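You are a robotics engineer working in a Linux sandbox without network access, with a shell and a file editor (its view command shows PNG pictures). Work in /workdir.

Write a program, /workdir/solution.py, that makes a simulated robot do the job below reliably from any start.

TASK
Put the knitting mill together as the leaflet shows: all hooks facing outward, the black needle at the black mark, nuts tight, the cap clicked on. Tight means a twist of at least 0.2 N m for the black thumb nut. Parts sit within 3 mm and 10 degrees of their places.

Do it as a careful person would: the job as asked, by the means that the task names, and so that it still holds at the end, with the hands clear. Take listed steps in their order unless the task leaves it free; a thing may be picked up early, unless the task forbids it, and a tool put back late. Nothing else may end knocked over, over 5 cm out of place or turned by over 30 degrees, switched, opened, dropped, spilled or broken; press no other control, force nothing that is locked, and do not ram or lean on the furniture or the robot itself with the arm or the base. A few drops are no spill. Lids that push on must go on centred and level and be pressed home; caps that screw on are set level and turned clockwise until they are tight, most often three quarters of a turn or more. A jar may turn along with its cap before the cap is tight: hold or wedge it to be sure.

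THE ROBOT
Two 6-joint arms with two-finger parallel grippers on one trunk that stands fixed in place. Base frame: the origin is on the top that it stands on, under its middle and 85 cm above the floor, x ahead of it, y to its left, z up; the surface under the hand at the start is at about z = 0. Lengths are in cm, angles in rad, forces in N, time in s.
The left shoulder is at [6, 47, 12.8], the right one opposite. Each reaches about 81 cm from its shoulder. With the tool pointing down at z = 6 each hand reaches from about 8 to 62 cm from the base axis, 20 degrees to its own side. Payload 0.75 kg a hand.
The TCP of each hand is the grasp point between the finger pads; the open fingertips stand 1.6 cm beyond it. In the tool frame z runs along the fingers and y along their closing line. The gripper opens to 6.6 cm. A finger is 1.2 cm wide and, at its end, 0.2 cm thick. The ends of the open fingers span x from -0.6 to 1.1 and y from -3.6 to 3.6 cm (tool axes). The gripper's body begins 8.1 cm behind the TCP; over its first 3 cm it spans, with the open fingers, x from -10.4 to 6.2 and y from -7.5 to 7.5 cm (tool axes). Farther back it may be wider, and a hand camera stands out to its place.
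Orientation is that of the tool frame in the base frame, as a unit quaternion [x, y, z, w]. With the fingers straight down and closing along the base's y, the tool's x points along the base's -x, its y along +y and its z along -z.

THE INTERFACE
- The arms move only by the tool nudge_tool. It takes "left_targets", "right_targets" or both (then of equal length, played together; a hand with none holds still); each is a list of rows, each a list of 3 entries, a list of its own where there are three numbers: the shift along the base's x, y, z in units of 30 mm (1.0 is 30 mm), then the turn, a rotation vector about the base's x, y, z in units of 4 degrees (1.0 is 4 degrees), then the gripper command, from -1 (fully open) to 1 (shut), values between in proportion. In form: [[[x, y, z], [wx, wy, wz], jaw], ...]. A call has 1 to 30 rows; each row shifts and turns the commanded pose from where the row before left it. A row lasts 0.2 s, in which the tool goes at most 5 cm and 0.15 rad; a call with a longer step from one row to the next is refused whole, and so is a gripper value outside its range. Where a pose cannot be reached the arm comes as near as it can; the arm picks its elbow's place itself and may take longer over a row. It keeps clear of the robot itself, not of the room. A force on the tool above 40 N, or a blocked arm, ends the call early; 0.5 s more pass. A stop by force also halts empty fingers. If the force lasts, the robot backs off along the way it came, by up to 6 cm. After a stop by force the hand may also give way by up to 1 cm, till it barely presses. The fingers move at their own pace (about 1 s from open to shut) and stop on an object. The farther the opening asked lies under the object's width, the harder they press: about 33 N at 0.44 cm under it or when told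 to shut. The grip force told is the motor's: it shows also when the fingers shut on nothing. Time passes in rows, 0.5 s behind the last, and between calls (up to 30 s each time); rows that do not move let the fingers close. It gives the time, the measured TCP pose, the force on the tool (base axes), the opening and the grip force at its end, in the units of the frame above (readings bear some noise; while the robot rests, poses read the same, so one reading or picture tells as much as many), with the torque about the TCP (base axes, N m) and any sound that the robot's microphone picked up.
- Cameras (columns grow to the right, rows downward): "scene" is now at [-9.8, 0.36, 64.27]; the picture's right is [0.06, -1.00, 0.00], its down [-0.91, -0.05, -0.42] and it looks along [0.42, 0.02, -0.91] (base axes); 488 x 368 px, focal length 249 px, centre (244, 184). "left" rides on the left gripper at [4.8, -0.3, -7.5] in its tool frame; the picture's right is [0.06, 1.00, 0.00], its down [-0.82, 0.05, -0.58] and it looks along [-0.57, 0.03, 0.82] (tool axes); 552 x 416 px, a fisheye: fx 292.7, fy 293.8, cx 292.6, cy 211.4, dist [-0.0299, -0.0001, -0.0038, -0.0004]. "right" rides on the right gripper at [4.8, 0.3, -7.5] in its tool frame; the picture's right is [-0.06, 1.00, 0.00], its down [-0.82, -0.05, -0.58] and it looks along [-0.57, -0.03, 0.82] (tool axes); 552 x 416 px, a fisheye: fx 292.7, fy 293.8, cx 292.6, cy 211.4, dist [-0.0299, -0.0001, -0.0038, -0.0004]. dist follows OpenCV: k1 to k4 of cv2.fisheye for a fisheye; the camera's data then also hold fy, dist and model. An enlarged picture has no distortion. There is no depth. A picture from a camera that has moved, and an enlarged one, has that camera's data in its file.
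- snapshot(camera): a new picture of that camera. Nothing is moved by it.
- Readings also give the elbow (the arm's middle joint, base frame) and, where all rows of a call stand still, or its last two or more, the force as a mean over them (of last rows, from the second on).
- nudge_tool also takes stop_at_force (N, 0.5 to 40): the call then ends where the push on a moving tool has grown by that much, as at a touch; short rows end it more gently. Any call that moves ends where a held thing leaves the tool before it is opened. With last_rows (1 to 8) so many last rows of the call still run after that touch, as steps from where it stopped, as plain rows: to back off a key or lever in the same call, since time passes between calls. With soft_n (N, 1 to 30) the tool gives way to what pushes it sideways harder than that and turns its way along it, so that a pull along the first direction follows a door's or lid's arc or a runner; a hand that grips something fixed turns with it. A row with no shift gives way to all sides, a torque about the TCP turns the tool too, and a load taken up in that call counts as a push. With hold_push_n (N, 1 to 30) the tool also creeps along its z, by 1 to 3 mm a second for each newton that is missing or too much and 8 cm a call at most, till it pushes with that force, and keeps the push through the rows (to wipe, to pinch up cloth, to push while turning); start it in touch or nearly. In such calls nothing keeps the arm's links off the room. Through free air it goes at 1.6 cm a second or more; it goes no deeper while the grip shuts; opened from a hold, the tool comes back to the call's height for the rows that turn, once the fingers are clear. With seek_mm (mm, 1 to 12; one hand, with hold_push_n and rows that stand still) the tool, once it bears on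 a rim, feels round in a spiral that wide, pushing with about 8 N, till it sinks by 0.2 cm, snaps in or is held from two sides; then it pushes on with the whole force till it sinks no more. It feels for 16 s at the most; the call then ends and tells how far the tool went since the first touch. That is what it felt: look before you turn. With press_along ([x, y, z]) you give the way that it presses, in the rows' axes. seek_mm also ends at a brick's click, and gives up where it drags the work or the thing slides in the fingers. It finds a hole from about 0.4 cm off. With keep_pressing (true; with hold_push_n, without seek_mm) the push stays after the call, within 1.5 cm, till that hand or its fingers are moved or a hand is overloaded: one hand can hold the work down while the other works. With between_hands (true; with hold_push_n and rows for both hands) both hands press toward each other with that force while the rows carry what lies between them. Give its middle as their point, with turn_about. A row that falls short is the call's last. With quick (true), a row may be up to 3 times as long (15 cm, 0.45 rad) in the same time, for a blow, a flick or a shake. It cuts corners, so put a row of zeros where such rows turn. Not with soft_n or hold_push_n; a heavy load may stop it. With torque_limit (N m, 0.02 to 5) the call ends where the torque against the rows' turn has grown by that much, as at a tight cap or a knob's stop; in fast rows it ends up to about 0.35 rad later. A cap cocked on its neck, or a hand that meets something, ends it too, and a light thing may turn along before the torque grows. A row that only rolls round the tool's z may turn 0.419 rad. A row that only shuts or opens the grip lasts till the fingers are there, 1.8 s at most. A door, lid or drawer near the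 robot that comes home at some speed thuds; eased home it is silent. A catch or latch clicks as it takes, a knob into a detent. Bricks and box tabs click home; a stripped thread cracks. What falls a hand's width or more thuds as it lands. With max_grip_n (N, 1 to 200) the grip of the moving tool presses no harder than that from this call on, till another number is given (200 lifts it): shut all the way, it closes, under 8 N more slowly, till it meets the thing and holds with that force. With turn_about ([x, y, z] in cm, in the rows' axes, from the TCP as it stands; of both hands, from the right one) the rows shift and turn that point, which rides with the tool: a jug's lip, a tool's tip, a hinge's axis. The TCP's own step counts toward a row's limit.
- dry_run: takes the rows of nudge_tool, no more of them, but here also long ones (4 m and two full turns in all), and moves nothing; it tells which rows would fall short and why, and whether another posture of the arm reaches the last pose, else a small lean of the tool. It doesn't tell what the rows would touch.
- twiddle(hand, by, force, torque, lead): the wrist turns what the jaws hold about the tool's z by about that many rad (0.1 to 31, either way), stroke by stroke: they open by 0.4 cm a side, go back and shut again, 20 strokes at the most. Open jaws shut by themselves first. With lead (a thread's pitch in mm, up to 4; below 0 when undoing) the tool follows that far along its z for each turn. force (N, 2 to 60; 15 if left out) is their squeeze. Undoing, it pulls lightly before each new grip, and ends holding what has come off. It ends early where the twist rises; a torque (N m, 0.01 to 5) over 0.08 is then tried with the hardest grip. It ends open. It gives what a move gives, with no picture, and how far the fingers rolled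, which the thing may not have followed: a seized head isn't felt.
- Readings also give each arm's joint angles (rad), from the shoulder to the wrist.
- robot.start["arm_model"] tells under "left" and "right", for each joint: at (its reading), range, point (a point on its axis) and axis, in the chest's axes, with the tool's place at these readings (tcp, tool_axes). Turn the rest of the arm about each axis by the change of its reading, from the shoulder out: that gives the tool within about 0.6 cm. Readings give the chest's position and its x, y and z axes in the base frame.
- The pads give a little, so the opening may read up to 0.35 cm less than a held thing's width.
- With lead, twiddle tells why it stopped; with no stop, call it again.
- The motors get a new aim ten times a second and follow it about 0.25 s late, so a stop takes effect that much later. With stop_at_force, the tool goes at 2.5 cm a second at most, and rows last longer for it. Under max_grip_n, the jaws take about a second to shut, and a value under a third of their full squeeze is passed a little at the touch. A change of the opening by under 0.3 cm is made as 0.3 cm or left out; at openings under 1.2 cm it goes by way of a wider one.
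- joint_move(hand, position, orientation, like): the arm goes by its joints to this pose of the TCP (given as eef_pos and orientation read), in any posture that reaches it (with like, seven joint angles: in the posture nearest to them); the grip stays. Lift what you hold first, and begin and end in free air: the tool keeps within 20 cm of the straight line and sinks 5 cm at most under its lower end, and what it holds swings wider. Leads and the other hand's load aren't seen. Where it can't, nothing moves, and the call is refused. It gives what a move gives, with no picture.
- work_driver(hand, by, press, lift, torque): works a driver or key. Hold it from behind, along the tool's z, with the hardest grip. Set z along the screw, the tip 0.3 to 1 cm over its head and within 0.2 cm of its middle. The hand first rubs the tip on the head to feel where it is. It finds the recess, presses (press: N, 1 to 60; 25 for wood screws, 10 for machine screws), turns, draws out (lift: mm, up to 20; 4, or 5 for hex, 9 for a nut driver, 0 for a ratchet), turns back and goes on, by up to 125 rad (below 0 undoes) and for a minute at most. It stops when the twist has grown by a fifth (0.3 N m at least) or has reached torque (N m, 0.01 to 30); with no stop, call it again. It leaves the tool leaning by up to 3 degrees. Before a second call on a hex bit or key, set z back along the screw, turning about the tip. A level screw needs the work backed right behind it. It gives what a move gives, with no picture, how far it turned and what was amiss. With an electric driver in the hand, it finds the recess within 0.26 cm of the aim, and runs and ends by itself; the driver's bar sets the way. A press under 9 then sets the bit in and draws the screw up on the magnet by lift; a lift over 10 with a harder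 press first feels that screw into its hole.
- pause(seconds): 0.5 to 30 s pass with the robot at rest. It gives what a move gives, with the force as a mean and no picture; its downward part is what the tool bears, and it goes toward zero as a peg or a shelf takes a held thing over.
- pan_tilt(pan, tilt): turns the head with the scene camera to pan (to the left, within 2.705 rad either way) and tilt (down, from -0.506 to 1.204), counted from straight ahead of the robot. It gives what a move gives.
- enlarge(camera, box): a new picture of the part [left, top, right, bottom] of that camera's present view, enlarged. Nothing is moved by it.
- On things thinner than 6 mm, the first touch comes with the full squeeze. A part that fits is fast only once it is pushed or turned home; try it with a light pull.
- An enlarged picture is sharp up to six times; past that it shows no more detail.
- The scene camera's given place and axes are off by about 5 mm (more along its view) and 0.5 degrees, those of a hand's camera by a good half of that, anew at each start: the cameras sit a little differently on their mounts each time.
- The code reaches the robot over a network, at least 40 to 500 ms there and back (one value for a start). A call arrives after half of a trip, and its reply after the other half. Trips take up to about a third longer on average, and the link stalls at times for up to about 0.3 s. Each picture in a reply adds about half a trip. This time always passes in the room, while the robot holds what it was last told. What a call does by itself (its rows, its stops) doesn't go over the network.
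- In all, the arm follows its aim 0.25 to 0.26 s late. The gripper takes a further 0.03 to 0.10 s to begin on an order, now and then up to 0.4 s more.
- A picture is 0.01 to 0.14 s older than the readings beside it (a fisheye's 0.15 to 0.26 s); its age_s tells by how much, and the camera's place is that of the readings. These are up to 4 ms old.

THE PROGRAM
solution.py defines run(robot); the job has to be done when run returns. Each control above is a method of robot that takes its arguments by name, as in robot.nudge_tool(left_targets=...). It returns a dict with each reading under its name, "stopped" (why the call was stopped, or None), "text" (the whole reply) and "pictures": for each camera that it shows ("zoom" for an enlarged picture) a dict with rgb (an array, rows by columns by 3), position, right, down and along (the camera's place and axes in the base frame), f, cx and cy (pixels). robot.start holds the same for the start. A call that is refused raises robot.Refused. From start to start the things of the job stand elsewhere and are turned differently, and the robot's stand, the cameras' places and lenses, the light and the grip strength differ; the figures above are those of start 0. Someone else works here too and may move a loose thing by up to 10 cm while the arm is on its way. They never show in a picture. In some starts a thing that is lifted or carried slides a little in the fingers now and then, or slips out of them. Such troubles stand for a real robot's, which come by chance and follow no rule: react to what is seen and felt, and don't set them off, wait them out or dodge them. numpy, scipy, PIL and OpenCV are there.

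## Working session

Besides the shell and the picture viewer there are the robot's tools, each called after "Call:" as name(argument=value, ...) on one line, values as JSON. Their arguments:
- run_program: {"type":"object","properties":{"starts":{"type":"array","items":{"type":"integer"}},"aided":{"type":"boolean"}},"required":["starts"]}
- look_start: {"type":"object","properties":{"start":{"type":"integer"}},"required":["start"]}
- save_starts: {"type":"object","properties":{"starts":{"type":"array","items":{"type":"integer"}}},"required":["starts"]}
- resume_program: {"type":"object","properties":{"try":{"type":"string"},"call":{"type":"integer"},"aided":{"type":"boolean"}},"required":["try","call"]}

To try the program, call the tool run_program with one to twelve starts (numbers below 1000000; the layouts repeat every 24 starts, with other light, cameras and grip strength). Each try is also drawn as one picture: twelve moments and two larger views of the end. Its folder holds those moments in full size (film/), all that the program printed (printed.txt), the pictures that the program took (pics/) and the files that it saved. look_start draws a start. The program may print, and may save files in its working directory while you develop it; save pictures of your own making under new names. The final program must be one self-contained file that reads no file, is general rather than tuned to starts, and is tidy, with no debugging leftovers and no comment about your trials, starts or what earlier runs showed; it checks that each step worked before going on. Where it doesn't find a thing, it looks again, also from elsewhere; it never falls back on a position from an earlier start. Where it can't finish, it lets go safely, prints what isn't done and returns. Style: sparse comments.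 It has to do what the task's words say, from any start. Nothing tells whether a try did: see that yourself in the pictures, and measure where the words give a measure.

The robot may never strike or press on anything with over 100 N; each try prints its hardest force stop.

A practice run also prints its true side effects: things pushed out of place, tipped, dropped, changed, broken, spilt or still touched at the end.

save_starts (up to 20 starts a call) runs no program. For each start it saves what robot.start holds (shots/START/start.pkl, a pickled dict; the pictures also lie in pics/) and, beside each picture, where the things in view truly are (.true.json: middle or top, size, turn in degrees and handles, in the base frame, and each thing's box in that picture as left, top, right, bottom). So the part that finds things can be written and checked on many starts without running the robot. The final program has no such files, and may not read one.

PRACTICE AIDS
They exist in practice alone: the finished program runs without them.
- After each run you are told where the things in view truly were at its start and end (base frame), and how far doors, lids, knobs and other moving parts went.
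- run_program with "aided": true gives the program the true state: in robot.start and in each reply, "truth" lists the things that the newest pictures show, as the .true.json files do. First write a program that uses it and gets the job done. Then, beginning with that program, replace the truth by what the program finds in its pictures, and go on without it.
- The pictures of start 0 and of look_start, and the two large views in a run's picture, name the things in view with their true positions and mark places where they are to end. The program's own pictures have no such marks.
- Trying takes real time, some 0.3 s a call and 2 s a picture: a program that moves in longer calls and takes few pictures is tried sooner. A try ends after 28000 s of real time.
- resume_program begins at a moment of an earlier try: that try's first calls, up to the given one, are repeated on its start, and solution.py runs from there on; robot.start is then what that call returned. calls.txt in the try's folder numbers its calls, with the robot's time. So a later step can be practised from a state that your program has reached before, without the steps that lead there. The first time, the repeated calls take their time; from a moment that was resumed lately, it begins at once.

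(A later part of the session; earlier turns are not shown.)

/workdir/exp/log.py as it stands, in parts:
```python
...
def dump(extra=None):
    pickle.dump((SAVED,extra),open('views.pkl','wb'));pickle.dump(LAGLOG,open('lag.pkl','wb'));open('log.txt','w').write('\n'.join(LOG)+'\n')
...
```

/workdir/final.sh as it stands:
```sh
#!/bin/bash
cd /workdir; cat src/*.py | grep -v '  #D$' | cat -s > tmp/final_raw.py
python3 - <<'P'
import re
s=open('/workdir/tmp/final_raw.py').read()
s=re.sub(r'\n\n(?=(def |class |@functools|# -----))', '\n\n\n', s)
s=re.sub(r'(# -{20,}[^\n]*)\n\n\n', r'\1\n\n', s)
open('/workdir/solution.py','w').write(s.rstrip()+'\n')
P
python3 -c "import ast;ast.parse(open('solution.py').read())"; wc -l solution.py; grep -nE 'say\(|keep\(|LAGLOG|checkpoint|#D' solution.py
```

```bash
cd /workdir && sed -n 900,1380p solution.py
```

```text
                H, pull = H + J.T @ info @ J, pull + J.T @ info @ miss
            self.errors = self.errors + np.linalg.solve(H, pull)


# ---------------------------------------------------------------- finding things

def blobs(mask, least):
    labels = ndimage.label(mask)[0]
    found = [np.argwhere(labels[s] == i + 1)[:, ::-1] + (s[1].start, s[0].start)
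             for i, s in enumerate(ndimage.find_objects(labels))]
    return sorted((b for b in found if len(b) >= least), key=len, reverse=True)


def circle(P):
    fit = np.linalg.lstsq(np.c_[2 * P[:, :2], np.ones(len(P))], (P[:, :2] ** 2).sum(1), rcond=None)[0]
    return fit[:2], float(np.sqrt(abs(fit[2] + fit[:2] @ fit[:2])))


def spot_drum(view, yaw):
    """The mill's pose from the slots in a view, turned by less than 15 degrees from yaw."""
    light = cv2.GaussianBlur(view.rgb.min(2), (0, 0), 0.7)
    top = SLOTS[0][2, 3]
    best = []
    for level in np.percentile(light, 98.5) * np.array([0.85, 0.75, 0.65]):
        white = (light > level) & (likeness("white", view.rgb) > 0.2)
        for ring in blobs(white, 400)[:5]:
            mask = np.zeros_like(white)
            mask[ring[:, 1], ring[:, 0]] = True
            spots = []
            for b in blobs(ndimage.binary_fill_holes(mask) & ~mask, 6):
                size = np.ptp(view.on_plane(b, top), axis=0).max()
                if 0.3 < size < 1.4 and light[b[:, 1], b[:, 0]].mean() < 0.8 * level:
                    spots.append(b.mean(0))
            while len(spots) > max(5, len(best)):
                P = view.on_plane(np.array(spots), top)
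                middle, radius = circle(P)
                off = abs(np.linalg.norm(P[:, :2] - middle, axis=1) - radius)
                if off.max() < 0.25 and 4 < radius < 5.7:
                    best = spots
                    break
                spots.pop(off.argmax())
    if not best:
        return None
    P = view.on_plane(np.array(best), top)
    middle = circle(P)[0]
    angles = np.arctan2(*(P[:, :2] - middle).T[::-1]) - yaw
    twist = np.angle(np.exp(12j * angles).sum()) / 12
    slots = np.array([SLOTS[k % 12][:3, 3] for k in np.round((angles - twist) / (30 * DEG)).astype(int)])
    guess = pose([*middle, 0], rot(Z * (yaw + twist)))
    prior = np.linalg.cholesky(spread(2, 5)).T * 0.3
    d = least_squares(lambda d: np.r_[(view.project(put(moved(guess, d), slots)) - best).ravel(), prior @ d],
                      np.zeros(6), loss="soft_l1", f_scale=0.3).x
    return moved(guess, d)


class Patch:
    """A square of a view, thinned out, on which poses of a part are tried."""

    def __init__(self, view, part, middle, others):
        half = 1.25 * part.radius * view.scale(middle)
        steps = np.linspace(-half, half, 64)
        uv = (view.project(middle) + np.stack(np.meshgrid(steps, steps), -1)).reshape(-1, 2)
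        self.view, self.part, self.uv = view, part, uv[view.shows(uv, 0)]
        self.eye, self.rays = view.T[:3, 3], view.rays(self.uv)
        self.behind, known = cast(view.hands + list(others), self.eye, self.rays)
        x, y = self.uv.round().astype(int).T
        self.open = {colour: 1.0 * (np.where(known == "hole", "black", known) != colour) for colour in part.colours}
        self.seen = {colour: view.mask(colour)[y, x] * self.open[colour] for colour in part.colours}
        self.faint = dict(self.seen)
        if part is BLUE:  # washed-out blue counts too, except before the board and the clamp ring
            alike = np.isin(known, ("", "teal", "blue"))
            self.faint["blue"] = np.where(alike, self.seen["blue"], view.mask("bluish")[y, x])
        if part is CRANK:  # so does shaded white
            self.faint["white"] = np.maximum(self.seen["white"], view.mask("pale")[y, x] * self.open["white"])

    def drawn(self, T):
        depth, colours = cast([(self.part.shape, T)], self.eye, self.rays)
        return {c: (colours == c) & (depth < self.behind) for c in self.seen}

    def overlap(self, T):
        drawn = self.drawn(T)
        union = sum(np.maximum(self.open[c], 0.25) @ drawn[c] + self.seen[c] @ ~drawn[c] for c in drawn)
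        return sum(self.faint[c] @ drawn[c] for c in drawn) / (union + 1)

    def cover(self, T):
        drawn = self.drawn(T)
        return sum(self.faint[c] @ drawn[c] for c in drawn) / (sum(self.open[c] @ drawn[c] for c in drawn) + 1)

    def rated(self, T, floor, uv):
        """The overlap and pose of the part, turned as T, when it rests at that height and shows about uv."""
        T = raised(T, floor - put(T, self.part.corners)[:, 2].min())
        middle, colour = put(T, self.part.middle), self.part.colours[0]
        goal = self.view.on_plane(uv, middle[2])
        T = moved(T, goal - middle)
        for _ in range(2):
            drawn = self.drawn(T)[colour] & (self.open[colour] > 0)
            if drawn.any():
                T = moved(T, goal - self.view.on_plane(self.uv[drawn].mean(0), middle[2]))
        return self.overlap(T), T


def candidates(view, part, others, least=0.2, leans=(15, 30)):
    """Rough poses, the likeliest first, from blobs of the part's colour and size within the work area."""
    found, places, mask = [], [], view.mask(part.colours[0])
    for blob in blobs(ndimage.binary_closing(mask > 0.5, iterations=2), 5)[:40] + blobs(mask > 0.7, 8)[:20]:
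        blob = blob[::len(blob) // 600 + 1]
        depth, known = cast(view.hands + others, view.T[:3, 3], view.rays(blob))
        under = np.maximum(view.T[2, 3] + view.rays(blob)[:, 2] * depth, BOARD)
        new = np.where(known == "hole", "black", known) != part.colours[0]
        if new.sum() < 4:
            continue
        blob, floor = blob[new], np.percentile(under[new], 30)
        P = view.on_plane(blob, floor + 1)
        (x, y), radius = cv2.minEnclosingCircle(P[:, :2].astype(np.float32))
        if (not (0.3 < radius / part.radius < 1.7 and -8 < x < 55 and abs(y) < 55)
                or any(np.hypot(x - u, y - v) < 0.7 * r for u, v, r in places)):
            continue
        places.append((x, y, radius))
        patch, uv = Patch(view, part, np.array([x, y, floor + 1]), others), blob.mean(0)
        tried = [(*patch.rated(spin(yaw * DEG) @ rest, floor, uv), (way, yaw // 90))
                 for way, rest in enumerate(part.rests) for yaw in np.arange(0, part.yaws(rest) or 1, 12)]
        score, flat, _ = max(tried, key=lambda t: t[0])
        if score < 0.55 and part.radius > 3:
            tried += [(*patch.rated(pose(R=rot(radial(way * DEG) * lean * DEG)) @ flat, floor, uv), "leaning")
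                      for lean in leans for way in range(0, 360, 30)]
        tried.sort(key=lambda t: -t[0])
        rivals = [T for i, (score, T, kind) in enumerate(tried)
                  if i < 3 or (score > 0.8 * tried[0][0] and all(t[2] != kind for t in tried[:i]))]
        found.append((tried[0][0], rivals))
    return [poses for score, poses in sorted(found, key=lambda f: -f[0]) if score > least]


def best_fit(views, part, starts, prior, others, guess=None):
    """The fit, from any of the starts, that agrees best with the edges and colours; it gets a score."""
    middle = put(starts[0], part.middle)
    patch = Patch(views[0], part, middle, others)
    reach = np.clip(0.25 * views[0].scale(middle), 4, 12)
    fits = [Fit(views, part.shape, T if guess is None else guess, prior, others,
                (1.5 * reach, reach, 0.5 * reach + 1, 2.5, 2), T) for T in starts]
    for fit in fits:
        fit.score, fit.cover = 0.6 * patch.overlap(fit.T) + 0.4 * min(1, fit.share / 0.75), patch.cover(fit.T)
    return max(fits, key=lambda fit: fit.score)

GRID = np.arange(-55, 55, 0.25)


def from_above(view, z):
    """Points of a level plane and their colours."""
    ground = np.stack(np.meshgrid(GRID, GRID, [z], indexing="ij"), -1)[:, :, 0]
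    return ground, view.sample(view.project(ground))


def spot_board(view, mill):
    """The grey board that the mill stands on."""
    ground, rgb = from_above(view, BOARD)
    ground = ground[::2, ::2]
    grey = (rgb[..., 0] < 1.15 * rgb[..., 2])[::2, ::2] & (likeness("teal", rgb[::2, ::2]) < 0.5)
    eye = view.T[:3, 3]
    hidden = np.isfinite(cast([(MILL, mill)], eye, unit(ground.reshape(-1, 3) - eye))[0]).reshape(grey.shape)
    labels = ndimage.label(ndimage.binary_opening(grey & ~ndimage.binary_dilation(hidden), iterations=2))[0]
    near = labels[ndimage.binary_dilation(hidden, iterations=5)]
    P = put(inv(mill), ground[np.isin(labels, near[near > 0]) | (hidden & (near.max() == 0))])
    low, high = np.percentile(P, (0.2, 99.8), axis=0) + [[-0.6], [0.6]]
    return [Solid(box((low[0], high[0]), (low[1], high[1]), (0, BOARD)), "board", step=0.3, traced=False)]


def spot_holders(view, board, mill):
    """Rough poses of the wooden racks on the board, and of the wooden block with its dark hole."""
    ground, rgb = from_above(view, BOARD + 2)
    wood, light = likeness("wood", rgb), rgb.max(2)
    local = put(inv(mill), ground)
    free = (board[0].inset(local) > 1) & (MILL[1].inset(local) < -1)
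    best, turn = np.zeros(wood.shape), np.zeros(wood.shape)
    u, v = np.meshgrid(*[np.arange(-42, 43) * 0.25] * 2, indexing="ij")
    for angle in np.arange(-90, 90, 3) * DEG:
        across, along = u * np.cos(angle) + v * np.sin(angle), v * np.cos(angle) - u * np.sin(angle)
        kernels = ((abs(across - at) < half) & (abs(along) < 10.4) for at, half in ((0, 1.2), (-2.6, 0.6), (2.6, 0.6)))
        bar, left, right = (cv2.filter2D(wood, -1, k / k.sum()) for k in kernels)
        score = (bar - np.maximum(left, right)) * free
        turn[score > best] = angle
        best = np.maximum(best, score)
    racks = []
    while best.max() > 0.3 and len(racks) < 3:
        at = np.unravel_index(best.argmax(), best.shape)
        racks.append(pose(ground[at] - 2 * Z, rot(Z * turn[at])))
        free &= (abs(put(inv(racks[-1]), ground))[..., :2] > [4, 19]).any(-1)
        best *= free
    rim = np.pad(np.zeros((7, 7)), 1, constant_values=1 / 32)
    score = free * cv2.filter2D(wood, -1, rim) * (1 - cv2.blur(light, (3, 3)) / cv2.filter2D(light + 0.01, -1, rim))
    return racks, pose(ground.reshape(-1, 3)[score.argmax()] - 2 * Z, mill[:3, :3]) if score.max() > 0.2 else None


def read_rack(view, guess):
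    """A rack's exact pose with the needles that stand in it."""

    def shanks(T, heights):
        points = box((-0.2, 0.2), (-0.1, 0.1), heights)
        rgb = np.array([view.sample(view.project(put(T, points + Y * at))[None]).mean((0, 1))
                        for y in RACK_HOLES for at in (y, y - 1.8 * np.sign(y))])
        red, _, blue = (rgb[::2] / np.median(rgb[rgb[:, 0] >= np.median(rgb[:, 0])], axis=0)).T
        return np.maximum(blue - red, 1 - red), blue

    def needles(T):
        away = spin(np.pi * (T[0, 0] > 0))
        return [(BLUE if blue > 0.75 else BLACK, T @ pose([0, y, 0]) @ away)
                for y, contrast, blue in zip(RACK_HOLES, *shanks(T, (3.8, 4.2, 4.6))) if contrast > 0.3]

    rack = max((guess @ pose([x, y, 0]) for x in (0, -0.3, 0.3) for y in np.arange(-1.8, 1.8, 0.1)),
               key=lambda T: shanks(T, (2.0, 2.3))[0].sum())
    shape = RACK + [Solid(put(inv(rack) @ T, box((-0.4, 0.4), (-0.3, 0.3), (2, 5))), part.colours[0], step=0.08)
                    for part, T in needles(rack)]
    fit = Fit([view], shape, rack, spread([0.5, 0.5, 0.03], [0.1, 0.1, 2]), reaches=(7, 4, 2.5, 2))
    return fit, needles(fit.T)


# ---------------------------------------------------------------- the bench

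class Piece:
    """A part on the bench; its holder is a rack, the mill or an arm."""

    def __init__(self, part, T, holder=None):
        self.part, self.T, self.holder = part, T, holder
        self.seat, self.sits, self.home, self.turned = None, False, False, 0.0

    @property
    def middle(self):
        return put(self.T, self.part.middle)


class Bench:
    """The robot with what it knows of the things before it."""

    def __init__(self, robot):
        self.robot, self.sounds = robot, []
        self.arms = Arm(robot, "left", self.sounds), Arm(robot, "right", self.sounds)
        self.mill, self.head_error, self.wide, self.board = None, np.eye(4), None, None
        self.holders, self.pieces, self.tried, self.parked, self.gain = [], [], [], set(), np.ones(3)

    def things(self, but=None, mill=True):
        return ([(MILL, self.mill)] * mill + self.holders
                + [(piece.part.shape, piece.T) for piece in self.pieces if piece is not but])

    def obstacles(self, but=None):
        edges = [put(T, s.edges[:, 0]) for shape, T in self.things(but) + [self.board] for s in shape]
        return np.concatenate(edges + [put(self.mill, DRUM_TOP)])

    def ground(self, P):
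        (board,), T = self.board
        return np.where(MILL[1].inset(put(inv(self.mill), P)) > 0, DECK, BOARD * (board.inset(put(inv(T), P)) > 0))

    def scene(self, around=None, zoom=3.0):
        if around is None:
            view = self.wide = View(self.robot.snapshot(camera="scene")["pictures"]["scene"], self.gain)
        else:
            reply = self.robot.enlarge(camera="scene", box=self.wide.box(around, zoom))
            view = View(reply["pictures"]["zoom"], self.gain)
        view.T = self.head_error @ view.T
        return view

    def balance(self, view):
        """The gains that give the board its usual colour in a view."""
        P = np.array([(x, y, BOARD) for x in np.arange(-9, 8, 0.5) for y in np.arange(-22, 22, 0.5)])
        P = put(self.mill, P[MILL[1].inset(P) < -1.5])
        rgb = view.sample(view.project(P[view.clear(P, self.things())])[None])[0]
        rgb = rgb[(np.ptp(rgb, axis=1) < 0.45 * rgb.max(1)) & (rgb.max(1) < 0.97)]
        return GREY / np.median(rgb / rgb[:, 1:2], axis=0) if len(rgb) > 50 else np.ones(3)

    def park(self, *arms):
        for arm in arms:
            if arm not in self.parked:
                up = arm.aloft(arm.true(), max(arm.true()[2, 3], 19))
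                arm.fly(*[up] * (up is not None), hand_pose([26, 32 * arm.sign, 26]))
                self.parked.add(arm)

    def route(self, arm, start, end, load=None, but=None):
        """Poses that lead from start to end, with load as points in the tool's frame.

        A load stays low on a short, clear way; otherwise the hand goes over everything.
        """
        P = self.obstacles(but)
        low = at_height(start, max(start[2, 3], end[2, 3]))
        hop = gap(low, end)
        if load is not None and norm(hop[:3]) < 12 and norm(hop[3:]) < 20 * DEG and arm.reaches(low):
            hull = [Solid(load, "", step=9)]
            if all(room(raised(moved(low, s * hop), -1), arm.width, P, hull) > 0.6 for s in np.linspace(0, 1, 16)):
                return [low, end]
        run = end[:2, 3] - start[:2, 3]
        share = np.clip((P[:, :2] - start[:2, 3]) @ run / (run @ run + 1e-6), 0, 1)
        aside = np.linalg.norm(P[:, :2] - start[:2, 3] - share[:, None] * run, axis=1)
        body = np.concatenate([s.corners for s in fingers(OPEN) + PALM] + [load] * (load is not None))
        top = P[aside < 15, 2].max(initial=BOARD) + 1.5
        ways = [arm.aloft(T, max(T[2, 3], top - (body @ T[2, :3]).min())) for T in (start, end)]
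        if any(T is None for T in ways):
            raise Trouble(f"the {arm.side} hand cannot rise high enough")
        return ways + [end]

    def travel(self, arm, end, load=None, but=None):
        self.park(*(other for other in self.arms if other is not arm))
        self.parked.discard(arm)
        arm.fly(*self.route(arm, arm.true(), end, load, but))

    def bases(self):
        """Rough poses of the pink base in a new picture from the head."""
        wide = self.scene()
        for blob in blobs(ndimage.binary_closing(wide.mask("pink") > 0.5, iterations=2), 300)[:3]:
            (x, y), sides, angle = cv2.minAreaRect(wide.on_plane(blob, DECK)[:, :2].astype(np.float32))
            if 14 < min(sides) < 22 and 20 < max(sides) < 30:
                yield pose([x, y, 0], rot(Z * (angle + 90 * (sides[0] > sides[1])) * DEG))

    def find_mill(self):
        for arm in self.arms:
            up = arm.aloft(arm.true(), min(arm.true()[2, 3] + 7, 39))
            if up is not None:
                arm.fly(up, arm.aloft(hand_pose([33, 30 * arm.sign, 0]), min(up[2, 3], 37)))
            self.park(arm)
        for pan, down in ((0, 1.15), (0, 0.95), (0.6, 1.1), (-0.6, 1.1)):
            self.robot.pan_tilt(pan=pan, tilt=down)
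            for base in self.bases():
                view = self.scene(put(base, 4 * Z), 3.2)
                guess = spot_drum(view, heading(base[:3, 0]))
                if guess is None:
                    continue
                guess = min((guess, guess @ spin(np.pi)),
                            key=lambda T: view.sample(view.project(put(T, MARK))[None]).mean())
                fit = Fit([view], MILL, guess, spread(1.5, 0.7), reaches=(6, 4, 2.5, 2))
                if fit.share > 0.3:
                    self.mill = level(fit.T)
                    self.head_error = self.mill @ inv(fit.T)
                    self.wide.T = self.head_error @ self.wide.T
                    self.gain = self.balance(self.wide)
                    self.scene()
                    return
        raise Trouble("the mill's base is not to be seen")

    def track_mill(self):
        """Follows the mill, with all that sits on it, if it has shifted."""
        self.park(*self.arms)
        riders, back = [piece for piece in self.pieces if piece.holder is MILL], inv(self.mill)
        for base in [self.mill, *self.bases()]:
            base = base @ spin(np.pi * (base[:3, 0] @ self.mill[:3, 0] < 0))
            fit = Fit([self.scene(put(base, 4 * Z), 3.2)], MILL, base, spread([0.5, 0.5, 0.01], [0.02, 0.02, 2]),
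                      [(piece.part.shape, base @ back @ piece.T) for piece in riders], (9, 6, 4, 2.5, 2))
            if fit.share > 0.3:
                self.mill = level(fit.T)
                for piece in riders:
                    piece.T = self.mill @ back @ piece.T
                return
        raise Trouble("the mill's base is not to be seen")

    def review(self):
        """Forgets the pieces that the head's camera no longer shows on the mill."""
        view = self.scene(put(self.mill, 5 * Z), 3.5)
        for piece in [piece for piece in self.pieces if piece.holder is MILL]:
            fit = best_fit([view], piece.part, [piece.T], spread(0.12, 1.5), self.things(piece))
            if fit.cover < (0.25 if "black" in piece.part.colours else 0.1 if piece.part is BLUE else 0.05):
                self.pieces.remove(piece)

    def missing(self, part):
        return sum(seat.part is part for seat in SEATS) - sum(piece.part is part for piece in self.pieces)

    def survey(self):
        """Notes the board, its holders and every loose part that the head's camera shows."""
        self.board = spot_board(self.wide, self.mill), self.mill
        racks, block = spot_holders(self.wide, self.board[0], self.mill)
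        self.holders = [(BLOCK, block)] * (block is not None)
        self.pieces = [piece for piece in self.pieces if piece.holder is MILL]
        for guess in racks:
            fit, needles = read_rack(self.scene(put(guess, 3 * Z), 4), guess)
            if fit.share > 0.12:
                self.holders.append((RACK, fit.T))
                self.pieces += [Piece(part, T, RACK) for part, T in needles]
        for part in (YELLOW, TEAL, CRANK, RED, ORANGE, GREEN, THUMB_NUT, BLACK, BLUE):
            if self.missing(part) > 0:
                self.spot(self.wide, self.scene, part, self.missing(part))

    def search(self, part):
        """Looks for a part more closely, and then from the hands."""
        self.park(*self.arms)
        for x, y in itertools.product((24, 4, 42), (0, 22, -22, 42, -42)):
            if self.spot(self.scene([x, y, BOARD], 3.5), self.scene, part, 1):
                return True
        lookouts = (26, 20, -90), (18, 6, -45), (36, 6, -135), (12, 22, -90)
        for arm, (x, y, yaw) in itertools.product(self.arms, lookouts):
            self.travel(arm, hand_pose([x, y * arm.sign, 19], yaw * arm.sign))
            if self.spot(arm.look(), arm.look, part, 1):
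                return True
        return False

    def spot(self, view, enlarge, part, wanted):
        """Adds the pieces of a kind that a view shows, each checked in an enlargement."""
        found = 0
        for rough in candidates(view, part, self.things(), 0.05, ())[:wanted + 4]:
            middle = put(rough[0], part.middle)
            close = enlarge(middle, np.clip(110 / part.radius / view.scale(middle), 1.4, 6))
            for starts in candidates(close, part, self.things())[:2]:
                fit = self.fit_loose(close, part, starts, self.things())
                shown = close.shows(close.project(put(fit.T, part.corners))).mean()
                if fit.score > 0.62 and shown > 0.7 and found < wanted:
                    self.pieces.append(Piece(part, self.set_down(close, part, fit.T, self.things(), 25).T))
                    found += 1
            if found == wanted:
                break
        return found

    def fit_loose(self, view, part, starts, others, shift=1.0):
        def prior(T):
            return spread([shift, shift, 0.5], [3, 3, 10 if part.yaws(T) else 0.1], pivot=T[:3, :3] @ part.middle)

        return max((best_fit([view], part, [T], prior(T), others) for T in starts), key=lambda fit: fit.score)

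    def set_down(self, view, part, T, others, doubt):
        """Fits a part again as one that lies flat, if it lies on one level and leans by less than doubt degrees."""
        P = put(T, part.corners)
        levels = self.ground(P[P[:, 2] < P[:, 2].min() + 0.45 + 0.1 * part.radius])
        rest = max(part.rests, key=lambda rest: rest[2, :3] @ T[2, :3])
        free = self.fit_loose(view, part, [T], others, 0.3)
        corners, ray = put(free.T, part.corners), put(free.T, part.middle) - view.T[:3, 3]
        free.T = moved(free.T, ray / ray[2] * max(0, np.percentile(self.ground(corners) - corners[:, 2], 90)))
        if abs(levels - np.median(levels)).mean() > 0.1 or rest[2, :3] @ T[2, :3] < np.cos(doubt * DEG):
            return free
        flat = spin(rotvec(T[:3, :3] @ rest[:3, :3].T)[2]) @ raised(rest, np.median(levels) - BOARD)
        middle = view.on_plane(view.project(put(T, part.middle)), put(flat, part.middle)[2])
        flat = moved(flat, middle - put(flat, part.middle))
        prior = spread([0.5, 0.5, 0.05], [0.7, 0.7, 5 if part.yaws(flat) else 0.1], pivot=flat[:3, :3] @ part.middle)
        fit = best_fit([view], part, [flat], prior, others)
        return fit if fit.score > free.score - (0.07 if part.radius > 3 else 0.15) else free

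    def see_mill(self, arm, *views, rough=False, learn=True):
        """Sharpens the arm's calibration on the mill in its views; gives the mill's pose as they show it."""
        guess = spot_drum(views[0], heading(self.mill[:3, 0])) if rough else self.mill
        if guess is None:
            return None
        others = self.things(mill=False)
        fit = Fit(views, MILL, guess, spread(1, 3) if rough else spread(0.4, 1.5), others,
                  (4, 2.5, 2) if rough else (9, 6, 4, 2.5, 2))
        if fit.count < 80 or fit.share < 0.25:
            return None
        if not learn:
            return fit.T
        before = views[0].T
        arm.calibrate(views[0], fit, self.mill)
        for view in views:
            arm.place(view)
        return Fit(views, MILL, self.mill, spread(0.08, 0.15), others, (2.5, 2), views[0].T @ inv(before) @ fit.T).T

    def calibrate(self, arm):
        s, gains = arm.sign, []
        self.parked.discard(arm)
        stands = [((0, 7, 21), -90, 0), ((-2, 4, 18), 0, 0), ((3, 4, 17), -160, 0), ((0, 6, 15), -90, -10),
                  ((-4, 2, 14), 40, 10), ((-10, 22, 16), -60, 20), ((-12, 12, 16), -40, 15)]
        for (x, y, z), yaw, lean in stands:
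            arm.fly(hand_pose(self.mill[:3, 3] + [x, s * y, z], s * yaw, lean))
            view = arm.look()
            if len(gains) < 2:
                arm.see_fingers(view)
            if self.see_mill(arm, view, rough=len(gains) < 3) is not None:
                gains.append(self.balance(view))
        self.park(arm)
        if len(gains) < 4:
            raise Trouble(f"the {arm.side} camera does not show the mill well enough")
        arm.gain = arm.gain * np.median(gains, axis=0)


# ---------------------------------------------------------------- planning

HOVER = 3.5


class Plan:
    """Which arm takes a piece by which grasp, where it lies and where it goes."""

    def __init__(self, cost, arm, piece, grasp, start, seat, turn):
        self.cost, self.arm, self.piece, self.grasp = cost, arm, piece, grasp
        self.start, self.seat, self.turn = start, seat, turn

    def repeats(self, other):
        off = gap(self.start @ self.grasp.T, other.start @ other.grasp.T)
        return self.arm is other.arm and norm(off[:3]) < 1 and norm(off[3:]) < 10 * DEG


def room(tool, opening, points, load=()):
```

```bash
cd /workdir && sed -n 1380,1880p solution.py
```

```text
def room(tool, opening, points, load=()):
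    """The least gap between the points and the hand with its load."""
    solids = [*fingers(round(opening, 1)), *PALM, *load]
    lowest = min(put(tool, s.corners)[:, 2].min() for s in solids)
    local = put(inv(tool), points[points[:, 2] > lowest])
    gaps = [2.0]
    for solid in solids:
        near = local[((local > solid.corners.min(0) - 1) & (local < solid.corners.max(0) + 1)).all(1)]
        gaps += [-solid.depth(near).max()] if len(near) else []
    return min(gaps)


def stance_cost(bench, arm, tool, opening, rise, points):
    """What speaks against the hand being at a pose and rising from it; infinite if it cannot."""
    if tool[2, 2] > -0.3 or abs(tool[2, 1]) > 0.72:
        return np.inf
    tips = put(tool, np.concatenate([s.corners for s in fingers(round(opening, 1))]))
    palm = put(tool, np.concatenate([s.corners for s in PALM]))
    sunk = (bench.ground(tips) - tips[:, 2]).max()
    if sunk > 0.35 or (palm[:, 2] - bench.ground(palm)).min() < 1.2:
        return np.inf
    gap_left = room(tool, opening, points)
    q = arm.angles(tool) if gap_left > -0.15 else None
    high = None if q is None else arm.angles(raised(tool, rise))
    if high is None:
        return np.inf
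    margin = min((np.minimum(a - arm.limits[:, 0], arm.limits[:, 1] - a)).min() for a in (q, high))
    return (12 * max(0, 0.55 - gap_left) ** 2 + 15 * max(0, 0.1 - gap_left) + 8 * max(0, sunk)
            + 3 * max(0, 0.15 - margin) + 0.15 * abs(q[5]) + 4 * max(0, tool[2, 2] + 0.62) + 8 * tool[2, 1] ** 2
            + 0.4 * abs(q[3]) + 0.04 * max(0, norm(tool[:2, 3] - arm.points[0, :2]) - 42))


def plans(bench, piece, start, seats):
    """All ways to carry a piece from a pose to one of the seats, the best first."""
    part, points, found = piece.part, bench.obstacles(piece), []
    own = np.concatenate([s.edges[:, 0] for s in part.shape])
    near = {seat: points[np.linalg.norm(points - put(T, part.middle), axis=1) < 24]
            for seat, T in [(None, start)] + [(seat, bench.mill @ seat.T) for seat in seats]}
    for grasp, arm in itertools.product(part.grasps, bench.arms):
        if room(grasp.T, grasp.width + grasp.play + 0.3, own) < -0.05 or (grasp.play and seats[0].entry):
            continue
        picks = sorted(((stance_cost(bench, arm, T @ grasp.T, grasp.opening, HOVER, near[None]), T)
                        for T in start @ part.turns), key=lambda pick: pick[0])
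        if picks[0][0] == np.inf:
            continue
        places = []
        for seat, turn in itertools.product(seats, part.turns):
            tool = raised(bench.mill @ seat.T @ turn @ grasp.T, seat.release)
            rise = seat.entry + seat.lookout + 0.5 - seat.release
            places.append((seat.cost + stance_cost(bench, arm, tool, grasp.width + 0.7, rise, near[seat]), seat, turn))
        more, seat, turn = min(places, key=lambda place: place[0])
        found += [Plan(grasp.cost + cost + more, arm, piece, grasp, T, seat, turn)
                  for cost, T in picks[:3] if cost + more < np.inf]
    for plan in found:
        plan.cost += 0.6 * sum(map(plan.repeats, bench.tried))
    return sorted(found, key=lambda plan: plan.cost)


def clearings(bench, piece, rest):
    """Poses, in the mill's frame, in which a piece can rest like that on an empty part of the board."""
    points = put(inv(bench.mill), bench.obstacles(piece))
    points = points[points[:, 2] > BOARD + 0.1, :2]
    rest = moved(rest, -put(rest, piece.part.middle) * [1, 1, 0])
    for xs, ys in ((range(-6, 6), range(18, 30)), (range(-6, 6), range(-29, -17)), (range(-14, -11), range(-4, 5))):
        free, x, y = max((np.linalg.norm(points - (x, y), axis=1).min(), x, y) for x in xs for y in ys)
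        for yaw in range(0, piece.part.yaws(rest) or 1, 45) if free > piece.part.radius else ():
            yield pose([x, y, 0], rot(Z * yaw * DEG)) @ rest


def stands(bench, piece):
    """Where a part that lies on its side can be stood up for a new grip."""
    if piece.part is CRANK and tilt(piece.T) > 45 * DEG:
        return [Seat(CRANK, T, 0.0, 0.1, holder=None) for T in clearings(bench, piece, CRANK.rests[0])]
    if piece.part is GREEN and piece.holder is not MILL:
        socket = SEATS[-1]
        return [Seat(GREEN, socket.T @ key, socket.entry, 0.0, socket.landmark, socket.lookout, cost=2)
                for key in GREEN.keys[1:]]
    if piece.part not in (BLUE, BLACK) or piece.holder is RACK:
        return []
    holes = [T @ pose([0, y, 0]) for shape, T in bench.holders if shape is RACK for y in RACK_HOLES]
    empty = [T for T in holes if all(norm(other.T[:3, 3] - T[:3, 3]) > 1 for other in bench.pieces)]
    return [Seat(piece.part, inv(bench.mill) @ T @ key, 2.0, cost=2, holder=RACK)
            for T in empty for key in piece.part.keys]


def free_spots(bench, piece, seat):
    """Places on the board where a piece can be laid so that further grips get it to its seat."""
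    rest = max(piece.part.rests, key=lambda rest: rest[2, :3] @ piece.T[2, :3])
    if piece.part in (BLUE, BLACK, GREEN) and rest is piece.part.rests[0]:
        return []  # it would topple
    goals = [seat] + stands(bench, piece)
    return [Seat(piece.part, T, 0.0, 0.1, cost=3 + plan.cost, holder=None) for T in clearings(bench, piece, rest)
            for plan in plans(bench, piece, bench.mill @ T, goals)[:1]]


# ---------------------------------------------------------------- the work

TWISTS = 0.29, 0.27, 0.25, 0.21  # N m beyond the wrist's own friction that count as tight, grip by grip
THREAD = 12 * np.pi  # rad from the thread's start down to the lug
SLACK = 0.25  # cm by which a part may read short of its seat
NUDGES = [(0, 0), (0, 0), *(0.13 * radial(a * DEG)[:2] for a in (0, 180, 90, 270))]


class Fitter(Bench):

    def __init__(self, robot):
        super().__init__(robot)
        self.plan, self.gripped, self.held = None, None, None

    def choose(self, seat):
        """The plan for a seat: straight there if possible, else by way of a stand or a free spot."""
        def loose():
            free = sorted((p for p in self.pieces if p.part is seat.part and p.seat is None), key=lambda p: p.middle[1])
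            return [p for p in self.pieces if p.seat is seat] or free

        if not loose() and not self.search(seat.part):
            raise Trouble(f"no {seat.part.name} is to be seen")
        found = []
        for places, limit in ((lambda p: [seat], 2.5), (lambda p: stands(self, p), 6),
                              (lambda p: free_spots(self, p, seat), np.inf)):
            for piece in loose():
                seats = places(piece)
                found += plans(self, piece, piece.T, seats) if seats else []
                found.sort(key=lambda plan: plan.cost)
                while found and found[0].cost < limit:
                    plan = found.pop(0)
                    tool = plan.start @ plan.grasp.T
                    plan.arm.jaw = plan.grasp.opening
                    if tool[0, 3] > 16 or not plan.arm.meets_robot(*self.route(plan.arm, plan.arm.true(), tool)):
                        self.tried.append(plan)
                        return plan
        raise Trouble(f"no grip is found for the {seat.part.name}")

    def close_look(self, arm, part, T, also=()):
        return arm.look(np.concatenate([put(T, part.corners), *also]), 3.5)

    def standing(self, view, piece, starts, prior):
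        """Fits a piece in its hole, turned if it clearly is; on the mill a needle's hook is too faint to tell."""
        part, others = piece.part, self.things(piece)
        fit = best_fit([view], part, starts, prior, others)
        keys = part.keys[1:] if part is GREEN or piece.holder is RACK else []
        rivals = [best_fit([view], part, [fit.T @ key], prior, others) for key in keys]
        return max([fit] + rivals, key=lambda rival: rival.score + 0.05 * (rival is fit))

    def inspect(self, arm, piece, T):
        """Where the hand's camera shows a piece that should lie at T."""
        part, others = piece.part, self.things(piece)
        view = self.close_look(arm, part, T)
        if piece.holder is RACK:
            fit = self.standing(view, piece, [T], spread([0.12, 0.12, 0.05], [0.7, 0.7, 2], pivot=6 * Z))
        elif piece.holder is MILL:
            fit = self.standing(view, piece, [T], spread([0.08, 0.08, 0.05], [2.5, 2.5, 2], pivot=Z))
        else:
            fit = self.fit_loose(view, part, [T], others, 0.5)
            if fit.score < 0.88 and part.radius > 3:
                middle = pose(put(T, part.middle))
                leaning = [moved(middle, np.r_[0, 0, 0, radial(a * DEG) * 20 * DEG]) @ inv(middle) @ T
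                           for a in range(0, 360, 60)]
                rival = self.fit_loose(view, part, leaning, others, 0.5)
                fit = rival if rival.score > fit.score + 0.05 else fit
            fit = self.set_down(view, part, fit.T, others, 8 if part.radius > 3 else 25)
            for starts in candidates(view, part, others)[:1] if fit.score < 0.8 else ():
                rival = self.set_down(view, part, self.fit_loose(view, part, starts, others).T, others, 25)
                rival.T = min((rival.T @ turn for turn in part.turns), key=lambda S: norm(gap(T, S)))
                fit = rival if rival.score > max(fit.score + 0.05, 0.62) else fit
        if fit.score < 0.4 and not (piece.holder and fit.cover > 0.25 and fit.share > 0.3):
            self.pieces.remove(piece)
            raise Trouble(f"the {part.name} is not where it was")
        return fit.T

    def take(self, plan):
        """Grips and lifts the piece; tells whether it lay as planned."""
        arm, piece, grasp = plan.arm, plan.piece, plan.grasp
        self.travel(arm, raised(plan.start @ grasp.T, HOVER))
        piece.T = self.inspect(arm, piece, plan.start)
        off, tool = gap(plan.start, piece.T), piece.T @ grasp.T
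        if (norm(off[:2]) > 0.8 or norm(off[3:5]) > 8 * DEG or abs(off[5]) > 20 * DEG
                or not arm.reaches(tool, raised(tool, HOVER))):
            return False
        plan.start = piece.T
        arm.sink(raised(tool, 0.6), 0.9, 0.12, tries=3)
        arm.go(tool, speed=0.5, free=False, still=2)
        if arm.true()[2, 3] > tool[2, 3] + 0.35:
            raise Trouble(f"the fingers did not get round the {piece.part.name}")
        width = arm.grip(0, 200)
        if not grasp.width - 0.4 < width < grasp.width + grasp.play + 0.3:
            raise Trouble(f"the {piece.part.name} was missed")
        centre = pose(grasp.centre)
        nominal = inv(grasp.T) @ centre
        off = gap(nominal, inv(arm.true()) @ piece.T @ centre)
        self.gripped = moved(nominal, off * [1, 0, 1, 0, 1, 0]) @ inv(centre)  # the pads square up the rest
        piece.holder, piece.seat, self.plan, self.held = arm, None, plan, self.gripped
        arm.go(raised(tool, 2.6), speed=0.6, free=False)
        self.still_held()
        return True

    def still_held(self):
        if self.plan.arm.width < self.plan.grasp.width - 0.45:
            raise Trouble(f"the {self.plan.piece.part.name} slipped from the fingers")

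    def see_held(self, plan, view):
        """Measures the piece's pose in the hand: as it was gripped, unless it has clearly slid."""
        piece, tool = plan.piece, plan.arm.true()
        T, others = tool @ self.gripped, self.things(piece)
        lever, swivel = T[:3, :3] @ plan.grasp.centre, 5 if piece.part in (YELLOW, THUMB_NUT) else 1.2
        pivot = pose(T[:3, 3] + lever, tool[:3, :3])
        slides = [pivot @ pose([x, 0, z], rot(Y * a * DEG)) @ inv(pivot) @ T
                  for x, z, a in ((0, 0, 0), (0, 0.4, 0), (0.3, 0, 0), (-0.3, 0, 0), (0, 0, 7), (0, 0, -7))]
        fit = best_fit([view], piece.part, [T], spread([0.1, 0.06, 0.1], [0.5, 2, swivel], tool, lever), others)
        slid = best_fit([view], piece.part, slides, spread([0.3, 0.06, 0.4], [0.5, 7, swivel], tool, lever), others, T)
        if slid.score > fit.score + 0.08:
            fit, self.gripped = slid, inv(tool) @ slid.T
        piece.T, self.held = fit.T, inv(tool) @ fit.T

    def aim(self, plan):
        """Looks at the mill and at what the hand holds; gives the pose that the piece is to get."""
        arm, piece, seat = plan.arm, plan.piece, plan.seat
        self.still_held()
        views = [arm.look()]
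        if piece.part not in (YELLOW, TEAL):
            mouth = put(self.mill @ seat.T, disc(1.6, seat.entry, seat.entry, 8))
            views.append(self.close_look(arm, piece.part, arm.true() @ self.held, [mouth]))
        piece.T = arm.true() @ self.held
        mill = self.see_mill(arm, *views)
        self.see_held(plan, views[-1])
        if seat.holder is not MILL:
            return self.mill @ seat.T @ plan.turn
        if mill is None or norm(gap(self.mill @ seat.T, mill @ seat.T)[:3]) > 0.7:
            raise Trouble("the mill is not where it was")
        if seat.landmark is not None:
            shape, T = seat.landmark
            shift, clarity = align(views[-1], shape, mill @ T, [(piece.part.shape, piece.T)])
            mill = moved(mill, shift * (clarity > 1.15))
        return mill @ seat.T @ plan.turn

    def lower(self, arm, end, start, stop):
        """Takes the held piece down by stages between two heights over the end; gives the height that it got to."""
        above = np.inf
        firm = self.plan.piece.part is not YELLOW  # a fingertip would wedge between that ring and the drum
        for height in [*np.arange(start, stop + 0.3, -1.1), *(stop - 0.3 * np.arange(4))]:
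            ran = arm.go(raised(end, height) @ inv(self.held), speed=0.5, free=False, still=2)
            before, above = above, (arm.true() @ self.held)[2, 3] - end[2, 3]
            stuck = not ran or (above - height > 0.45 and before - above < 0.15)
            if stuck or (above < stop + SLACK and (height < stop or not firm)):
                break
        self.still_held()
        return above

    def wiggle(self, arm, end, above, stop):
        """Works a piece on that has caught part way; drawn up, it would jam and lift the mill."""
        back = heading(gap(arm.true() @ self.held, end))
        for turn, way in itertools.product((0, 0.6, -0.6), (0, 90, -90, 180)):
            aside = moved(end, np.r_[0.1 * radial(back + way * DEG), 0, 0, turn * DEG])
            arm.go(raised(aside, above + 0.15) @ inv(self.held), speed=0.5, free=False, still=2)
            above = self.lower(arm, aside, above - 0.35, stop)
            if above < stop + SLACK:
                return True
        return False

    def insert(self, plan):
        """Brings the held piece into its seat; gives its pose there and whether it was felt to get down."""
        arm, seat, part = plan.arm, plan.seat, plan.piece.part
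        end = self.mill @ seat.T @ plan.turn
        over = raised(end, seat.entry + seat.lookout) @ inv(self.held)
        self.travel(arm, over, put(self.held, part.corners), plan.piece)
        for nudge in NUDGES:
            end = moved(self.aim(plan), nudge)
            if part is THUMB_NUT and (tilt(plan.piece.T) > 5 * DEG or norm(self.held[:2, 3]) > 0.3):
                raise Trouble("the nut sits askew in the fingers")
            points = put(self.held, [-7 * X, 7 * X] if part is TEAL else [0 * X])
            arm.sink(raised(end, seat.entry + 0.3) @ inv(self.held), 0.5, 0.06, points)
            above = self.lower(arm, end, seat.entry - 0.25, seat.release)
            if above < seat.release + SLACK:
                return end, True
            if above < seat.entry - 0.4:
                return end, self.wiggle(arm, end, above, seat.release)
            arm.go(raised(end, seat.entry + seat.lookout + 0.4) @ inv(self.held), speed=0.8, free=False, still=3)
        raise Trouble(f"the {part.name} does not go in")

    def let_go(self, arm):
        tool = arm.true()
        arm.ease()
        arm.grip(min(OPEN, arm.width + 0.85))
        back = tool @ pose(-HOVER * Z)
        if arm.reaches(back):
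            arm.go(back, speed=1.0, free=False, still=2)

    def clicked(self):
        return self.sounds[-1:] == ["snap"]

    def click_on(self, arm, piece):
        """Presses on the cap with the shut fingers, harder by steps, until it is heard to snap on."""
        points = self.obstacles(piece)
        turn = min(RED.turns, key=lambda turn: stance_cost(self, arm, piece.T @ turn @ PRESS, 0, HOVER, points))
        for _ in range(3):
            if self.clicked():
                return
            arm.jaw = 2.5
            self.travel(arm, raised(piece.T @ turn @ PRESS, 2.0), but=piece)
            self.see_mill(arm, arm.look())
            seen = self.check(arm, piece)
            tool = moved(piece.T @ turn @ PRESS, gap(piece.T, seen)[:2])
            arm.grip(0)
            arm.sink(raised(tool, 0.5), 0.5, 0.08)
            for force in range(0, 80, 4):
                if not arm.go(tool, speed=0.3, free=False, still=3, push=force):
                    break
                if self.clicked() or arm.reply[arm.side + "_wrist_force"][2] > 33 or gap(tool, arm.true())[2] < -0.4:
                    break
            arm.ease()
            arm.go(raised(tool, 2.0), speed=1.0, free=False, still=2)

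    def carry(self, plan):
        """Takes the held piece to the plan's seat; a nut is started on its thread and stays in the fingers."""
        arm, piece, seat = plan.arm, plan.piece, plan.seat
        if piece.part is RED:
            self.sounds.clear()
        piece.T, down = self.insert(plan)
        self.plan = None
        piece.holder, piece.seat = seat.holder, seat if seat in SEATS else None
        if piece.part is THUMB_NUT:
            arm.roll(1.5, 0.2)
            arm.ease()
            piece.turned = 1.5
        else:
            self.let_go(arm)
        return down

    def check(self, arm, piece, slack=0.7):
        """Makes sure that a piece is down on its seat and faces the right way; gives its pose as seen."""
        view = self.close_look(arm, piece.part, piece.T)
        starts = [raised(piece.T, z) for z in np.arange(0, piece.seat.entry + 0.3, 0.8)]
        fit = self.standing(view, piece, starts, spread([0.08, 0.08, 0.3], [1.5, 1.5, 3]))
        off = gap(piece.T, fit.T)
        proud = off[2] > slack and piece.part is not YELLOW  # the clamp ring takes that one down
        if fit.cover < 0.3 or proud or abs(off[5]) > 45 * DEG:
            piece.T, piece.sits = fit.T, False
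            raise Trouble(f"the {piece.part.name} is not on its seat")
        return fit.T

    def centre_on(self, arm, piece, pad, clearance):
        """Brings the open fingers round a nut on its stud, pad cm along them and clearance above the lug."""
        T = raised(self.mill @ piece.seat.T, 0.6 * max(0, 1 - piece.turned / THREAD))
        tool = arm.true()
        under = moved(T, gap(T, tool)[:2])
        places = [T, under, *(moved(under, 0.35 * radial(a * DEG)) for a in range(0, 360, 60))]
        starts = [place @ spin(a * DEG) for a in (-10, 0, 10) for place in places]
        fit = best_fit([self.close_look(arm, THUMB_NUT, T)], THUMB_NUT, starts, spread([0.3, 0.3, 0.1], [0.5, 0.5, 15]),
                       self.things(piece))
        if fit.share < 0.2:
            raise Trouble("the nut is not on its stud")
        place = [*fit.T[:2, 3], piece.seat.T[2, 3] + 1.5 + clearance]
        goal = hand_pose(place, heading(-tool[:3, 0]) / DEG) @ pose(-pad * X)
        if norm(gap(tool, goal)[:2]) > 0.08 or abs(gap(tool, goal)[2]) > 0.15:
            arm.go(raised(goal, 0.6), speed=1.0)
            arm.sink(goal, 0.3, 0.07, tries=3)
            arm.ease()
        return goal

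    def run_down(self, arm, piece):
        """Turns a nut stroke by stroke until the twist rises or the fingers slide round it."""
        tool = None
        for stroke in range(12):
            arm.grip(4.1)
            look = stroke % 3 == 0 or norm(gap(tool, arm.true())[:3]) > 0.25
            arm.roll(-2.8 - arm.q[5] * arm.spin, still=3 * look)
            if look:
                tool = self.centre_on(arm, piece, 0.0, 0.6)
            width = arm.grip(0, 20)
            if width < 2.3:
                raise Trouble("the nut was missed")
            before, fast = arm.q[5], np.clip(THREAD - 2 - piece.turned, 0, 5.6)
            ran = all(arm.roll(angle, step, torque_limit=limit)
                      for angle, step, limit in ((fast, 0.4, 0.2), (min(5.6 - fast, 3.2), 0.1, 0.12)) if angle > 0.05)
            piece.turned += abs(arm.q[5] - before)
            slid = arm.width < width - 0.04 or norm(gap(tool, arm.true())[:2]) > 0.3
            if not ran or (slid and piece.turned > THREAD - 1):
                return
            arm.drag.append(arm.reply[arm.side + "_torque"][2])
        raise Trouble("the nut does not come to rest on the lug")

    def cinch(self, arm, piece):
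        """Turns a nut on in small steps with the hardest grip; gives the greatest twist that it took."""
        arm.grip(4.1)
        arm.roll(-1.5 - arm.q[5] * arm.spin, still=3)
        self.centre_on(arm, piece, 0.35, 0.35)
        width, torques, twist = arm.grip(0, 200), [], 0.0
        while len(torques) < 30 and twist < TWISTS[0] and arm.width > max(width - 0.06, 2.3):
            arm.roll(0.03, still=3)
            torques.append(arm.reply[arm.side + "_torque"][2])
            if len(torques) >= 3:
                twist = max(twist, np.mean(torques[-3:]) - np.mean(arm.drag))
            if len(torques) > 9 and twist < 0.07:
                break
        piece.turned += 0.03 * len(torques)
        arm.roll(-0.03)
        return twist

    def tighten(self, arm, piece):
        if arm in self.parked:
            arm.jaw = 4.1
            self.travel(arm, hand_pose(put(self.mill @ piece.seat.T, 4 * Z), -70 * arm.sign), but=piece)
        twist = 0.0
        for enough in TWISTS:
            if twist < 0.07:
                self.run_down(arm, piece)
            twist = max(twist, self.cinch(arm, piece))
            if twist >= enough:
                arm.grip(3.0)
                self.let_go(arm)
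                return
        raise Trouble("the nut does not get tight")

    def work_on(self, seat):
        """One go at a seat."""
        piece = next((p for p in self.pieces if p.seat is seat and p.sits), None)
        arm = min(self.arms, key=lambda arm: norm(put(self.mill, seat.T[:3, 3]) - arm.points[0]))
        if piece is None:
            plan = self.choose(seat)
            arm, piece = plan.arm, plan.piece
            if not self.take(plan):
                return
            down = self.carry(plan)
            if plan.seat is not seat:
                return
            piece.sits = True
            if seat.part is not THUMB_NUT:
                self.check(arm, piece, 0.7 if down else SLACK)
        if seat.part is RED:
            self.click_on(arm, piece)
        if seat.part is THUMB_NUT:
            self.tighten(arm, piece)
            self.track_mill()
        piece.home, self.tried = True, []

    def put_back(self):
        """Sets down what a hand still holds where it was taken, and opens the hands."""
        plan = self.plan
        if plan is not None and plan.arm.width > plan.grasp.width - 0.45:
            arm, tool = plan.arm, plan.start @ inv(self.held)
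            self.travel(arm, raised(tool, HOVER), put(self.held, plan.piece.part.corners), plan.piece)
            arm.sink(raised(tool, 2.3), 0.5, 0.06, put(self.held, [0 * X]))
            self.lower(arm, plan.start, 1.7, 0)
        self.plan = None
        for arm in self.arms:
            if arm not in self.parked:
                self.let_go(arm)

    def open_seats(self):
        done = [piece.seat for piece in self.pieces if piece.home]
        return [seat for seat in SEATS if seat not in done]

    def take_stock(self):
        self.put_back()
        self.track_mill()
        self.review()
        self.survey()

    def prepare(self):
        self.find_mill()
        self.survey()
        for arm in self.arms:
            self.calibrate(arm)

    def assemble(self):
        goes, sure = dict.fromkeys(SEATS, 0), True
        while self.open_seats():
            seat = self.open_seats()[0]
            goes[seat] += 1 if sure else 0.5
            if goes[seat] > 13:
                raise Trouble(f"the {seat.part.name} could not be fitted")
            try:
                if sure:
                    self.work_on(seat)
                if not sure or not self.open_seats():
                    self.take_stock()
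                sure = True
            except (Trouble, self.robot.Refused):
                self.tried += self.tried[-1:] * 2 * sure
                sure = False


def run(robot):
    fitter = Fitter(robot)
    try:
        fitter.prepare()
        fitter.assemble()
    except (Trouble, robot.Refused) as trouble:
        print(f"Stopped: {trouble}.")
        with contextlib.suppress(Trouble, robot.Refused):
            fitter.put_back()
            fitter.park(*fitter.arms)
    left = [seat.part.name for seat in fitter.open_seats()]
    if left:
        print("Not fitted:", ", ".join(left))
    elif not fitter.clicked():
        print("All parts are on, but the cap was not heard to click.")
    else:
        print("The mill is put together.")
```

```bash
cd /workdir && python3 - <<'P'
s=open('final.sh').read()
s=s.replace("open('/workdir/solution.py','w')", "s=re.sub(r'(?m)^( {4}(?:return|self\\.| {4})[^\\n]*)\\n\\n(?=[A-Z])', r'\\1\\n\\n\\n', s)\nopen('/workdir/solution.py','w')")
open('final.sh','w').write(s)
P
./final.sh; diff tmp/final_053.py solution.py; python3 - <<'P'
import ast
a=ast.dump(ast.parse(open('/workdir/tmp/final_053.py').read())); b=ast.dump(ast.parse(open('/workdir/solution.py').read()))
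print(a==b)
P
python3 -c "import solution; print('import ok')"; cp solution.py tmp/final_053.py
```

```text
1884 solution.py
445a446
> 
454a456
> 
494a497
> 
557a561
> 
599a604
> 
1041a1047
> 
True
import ok
```

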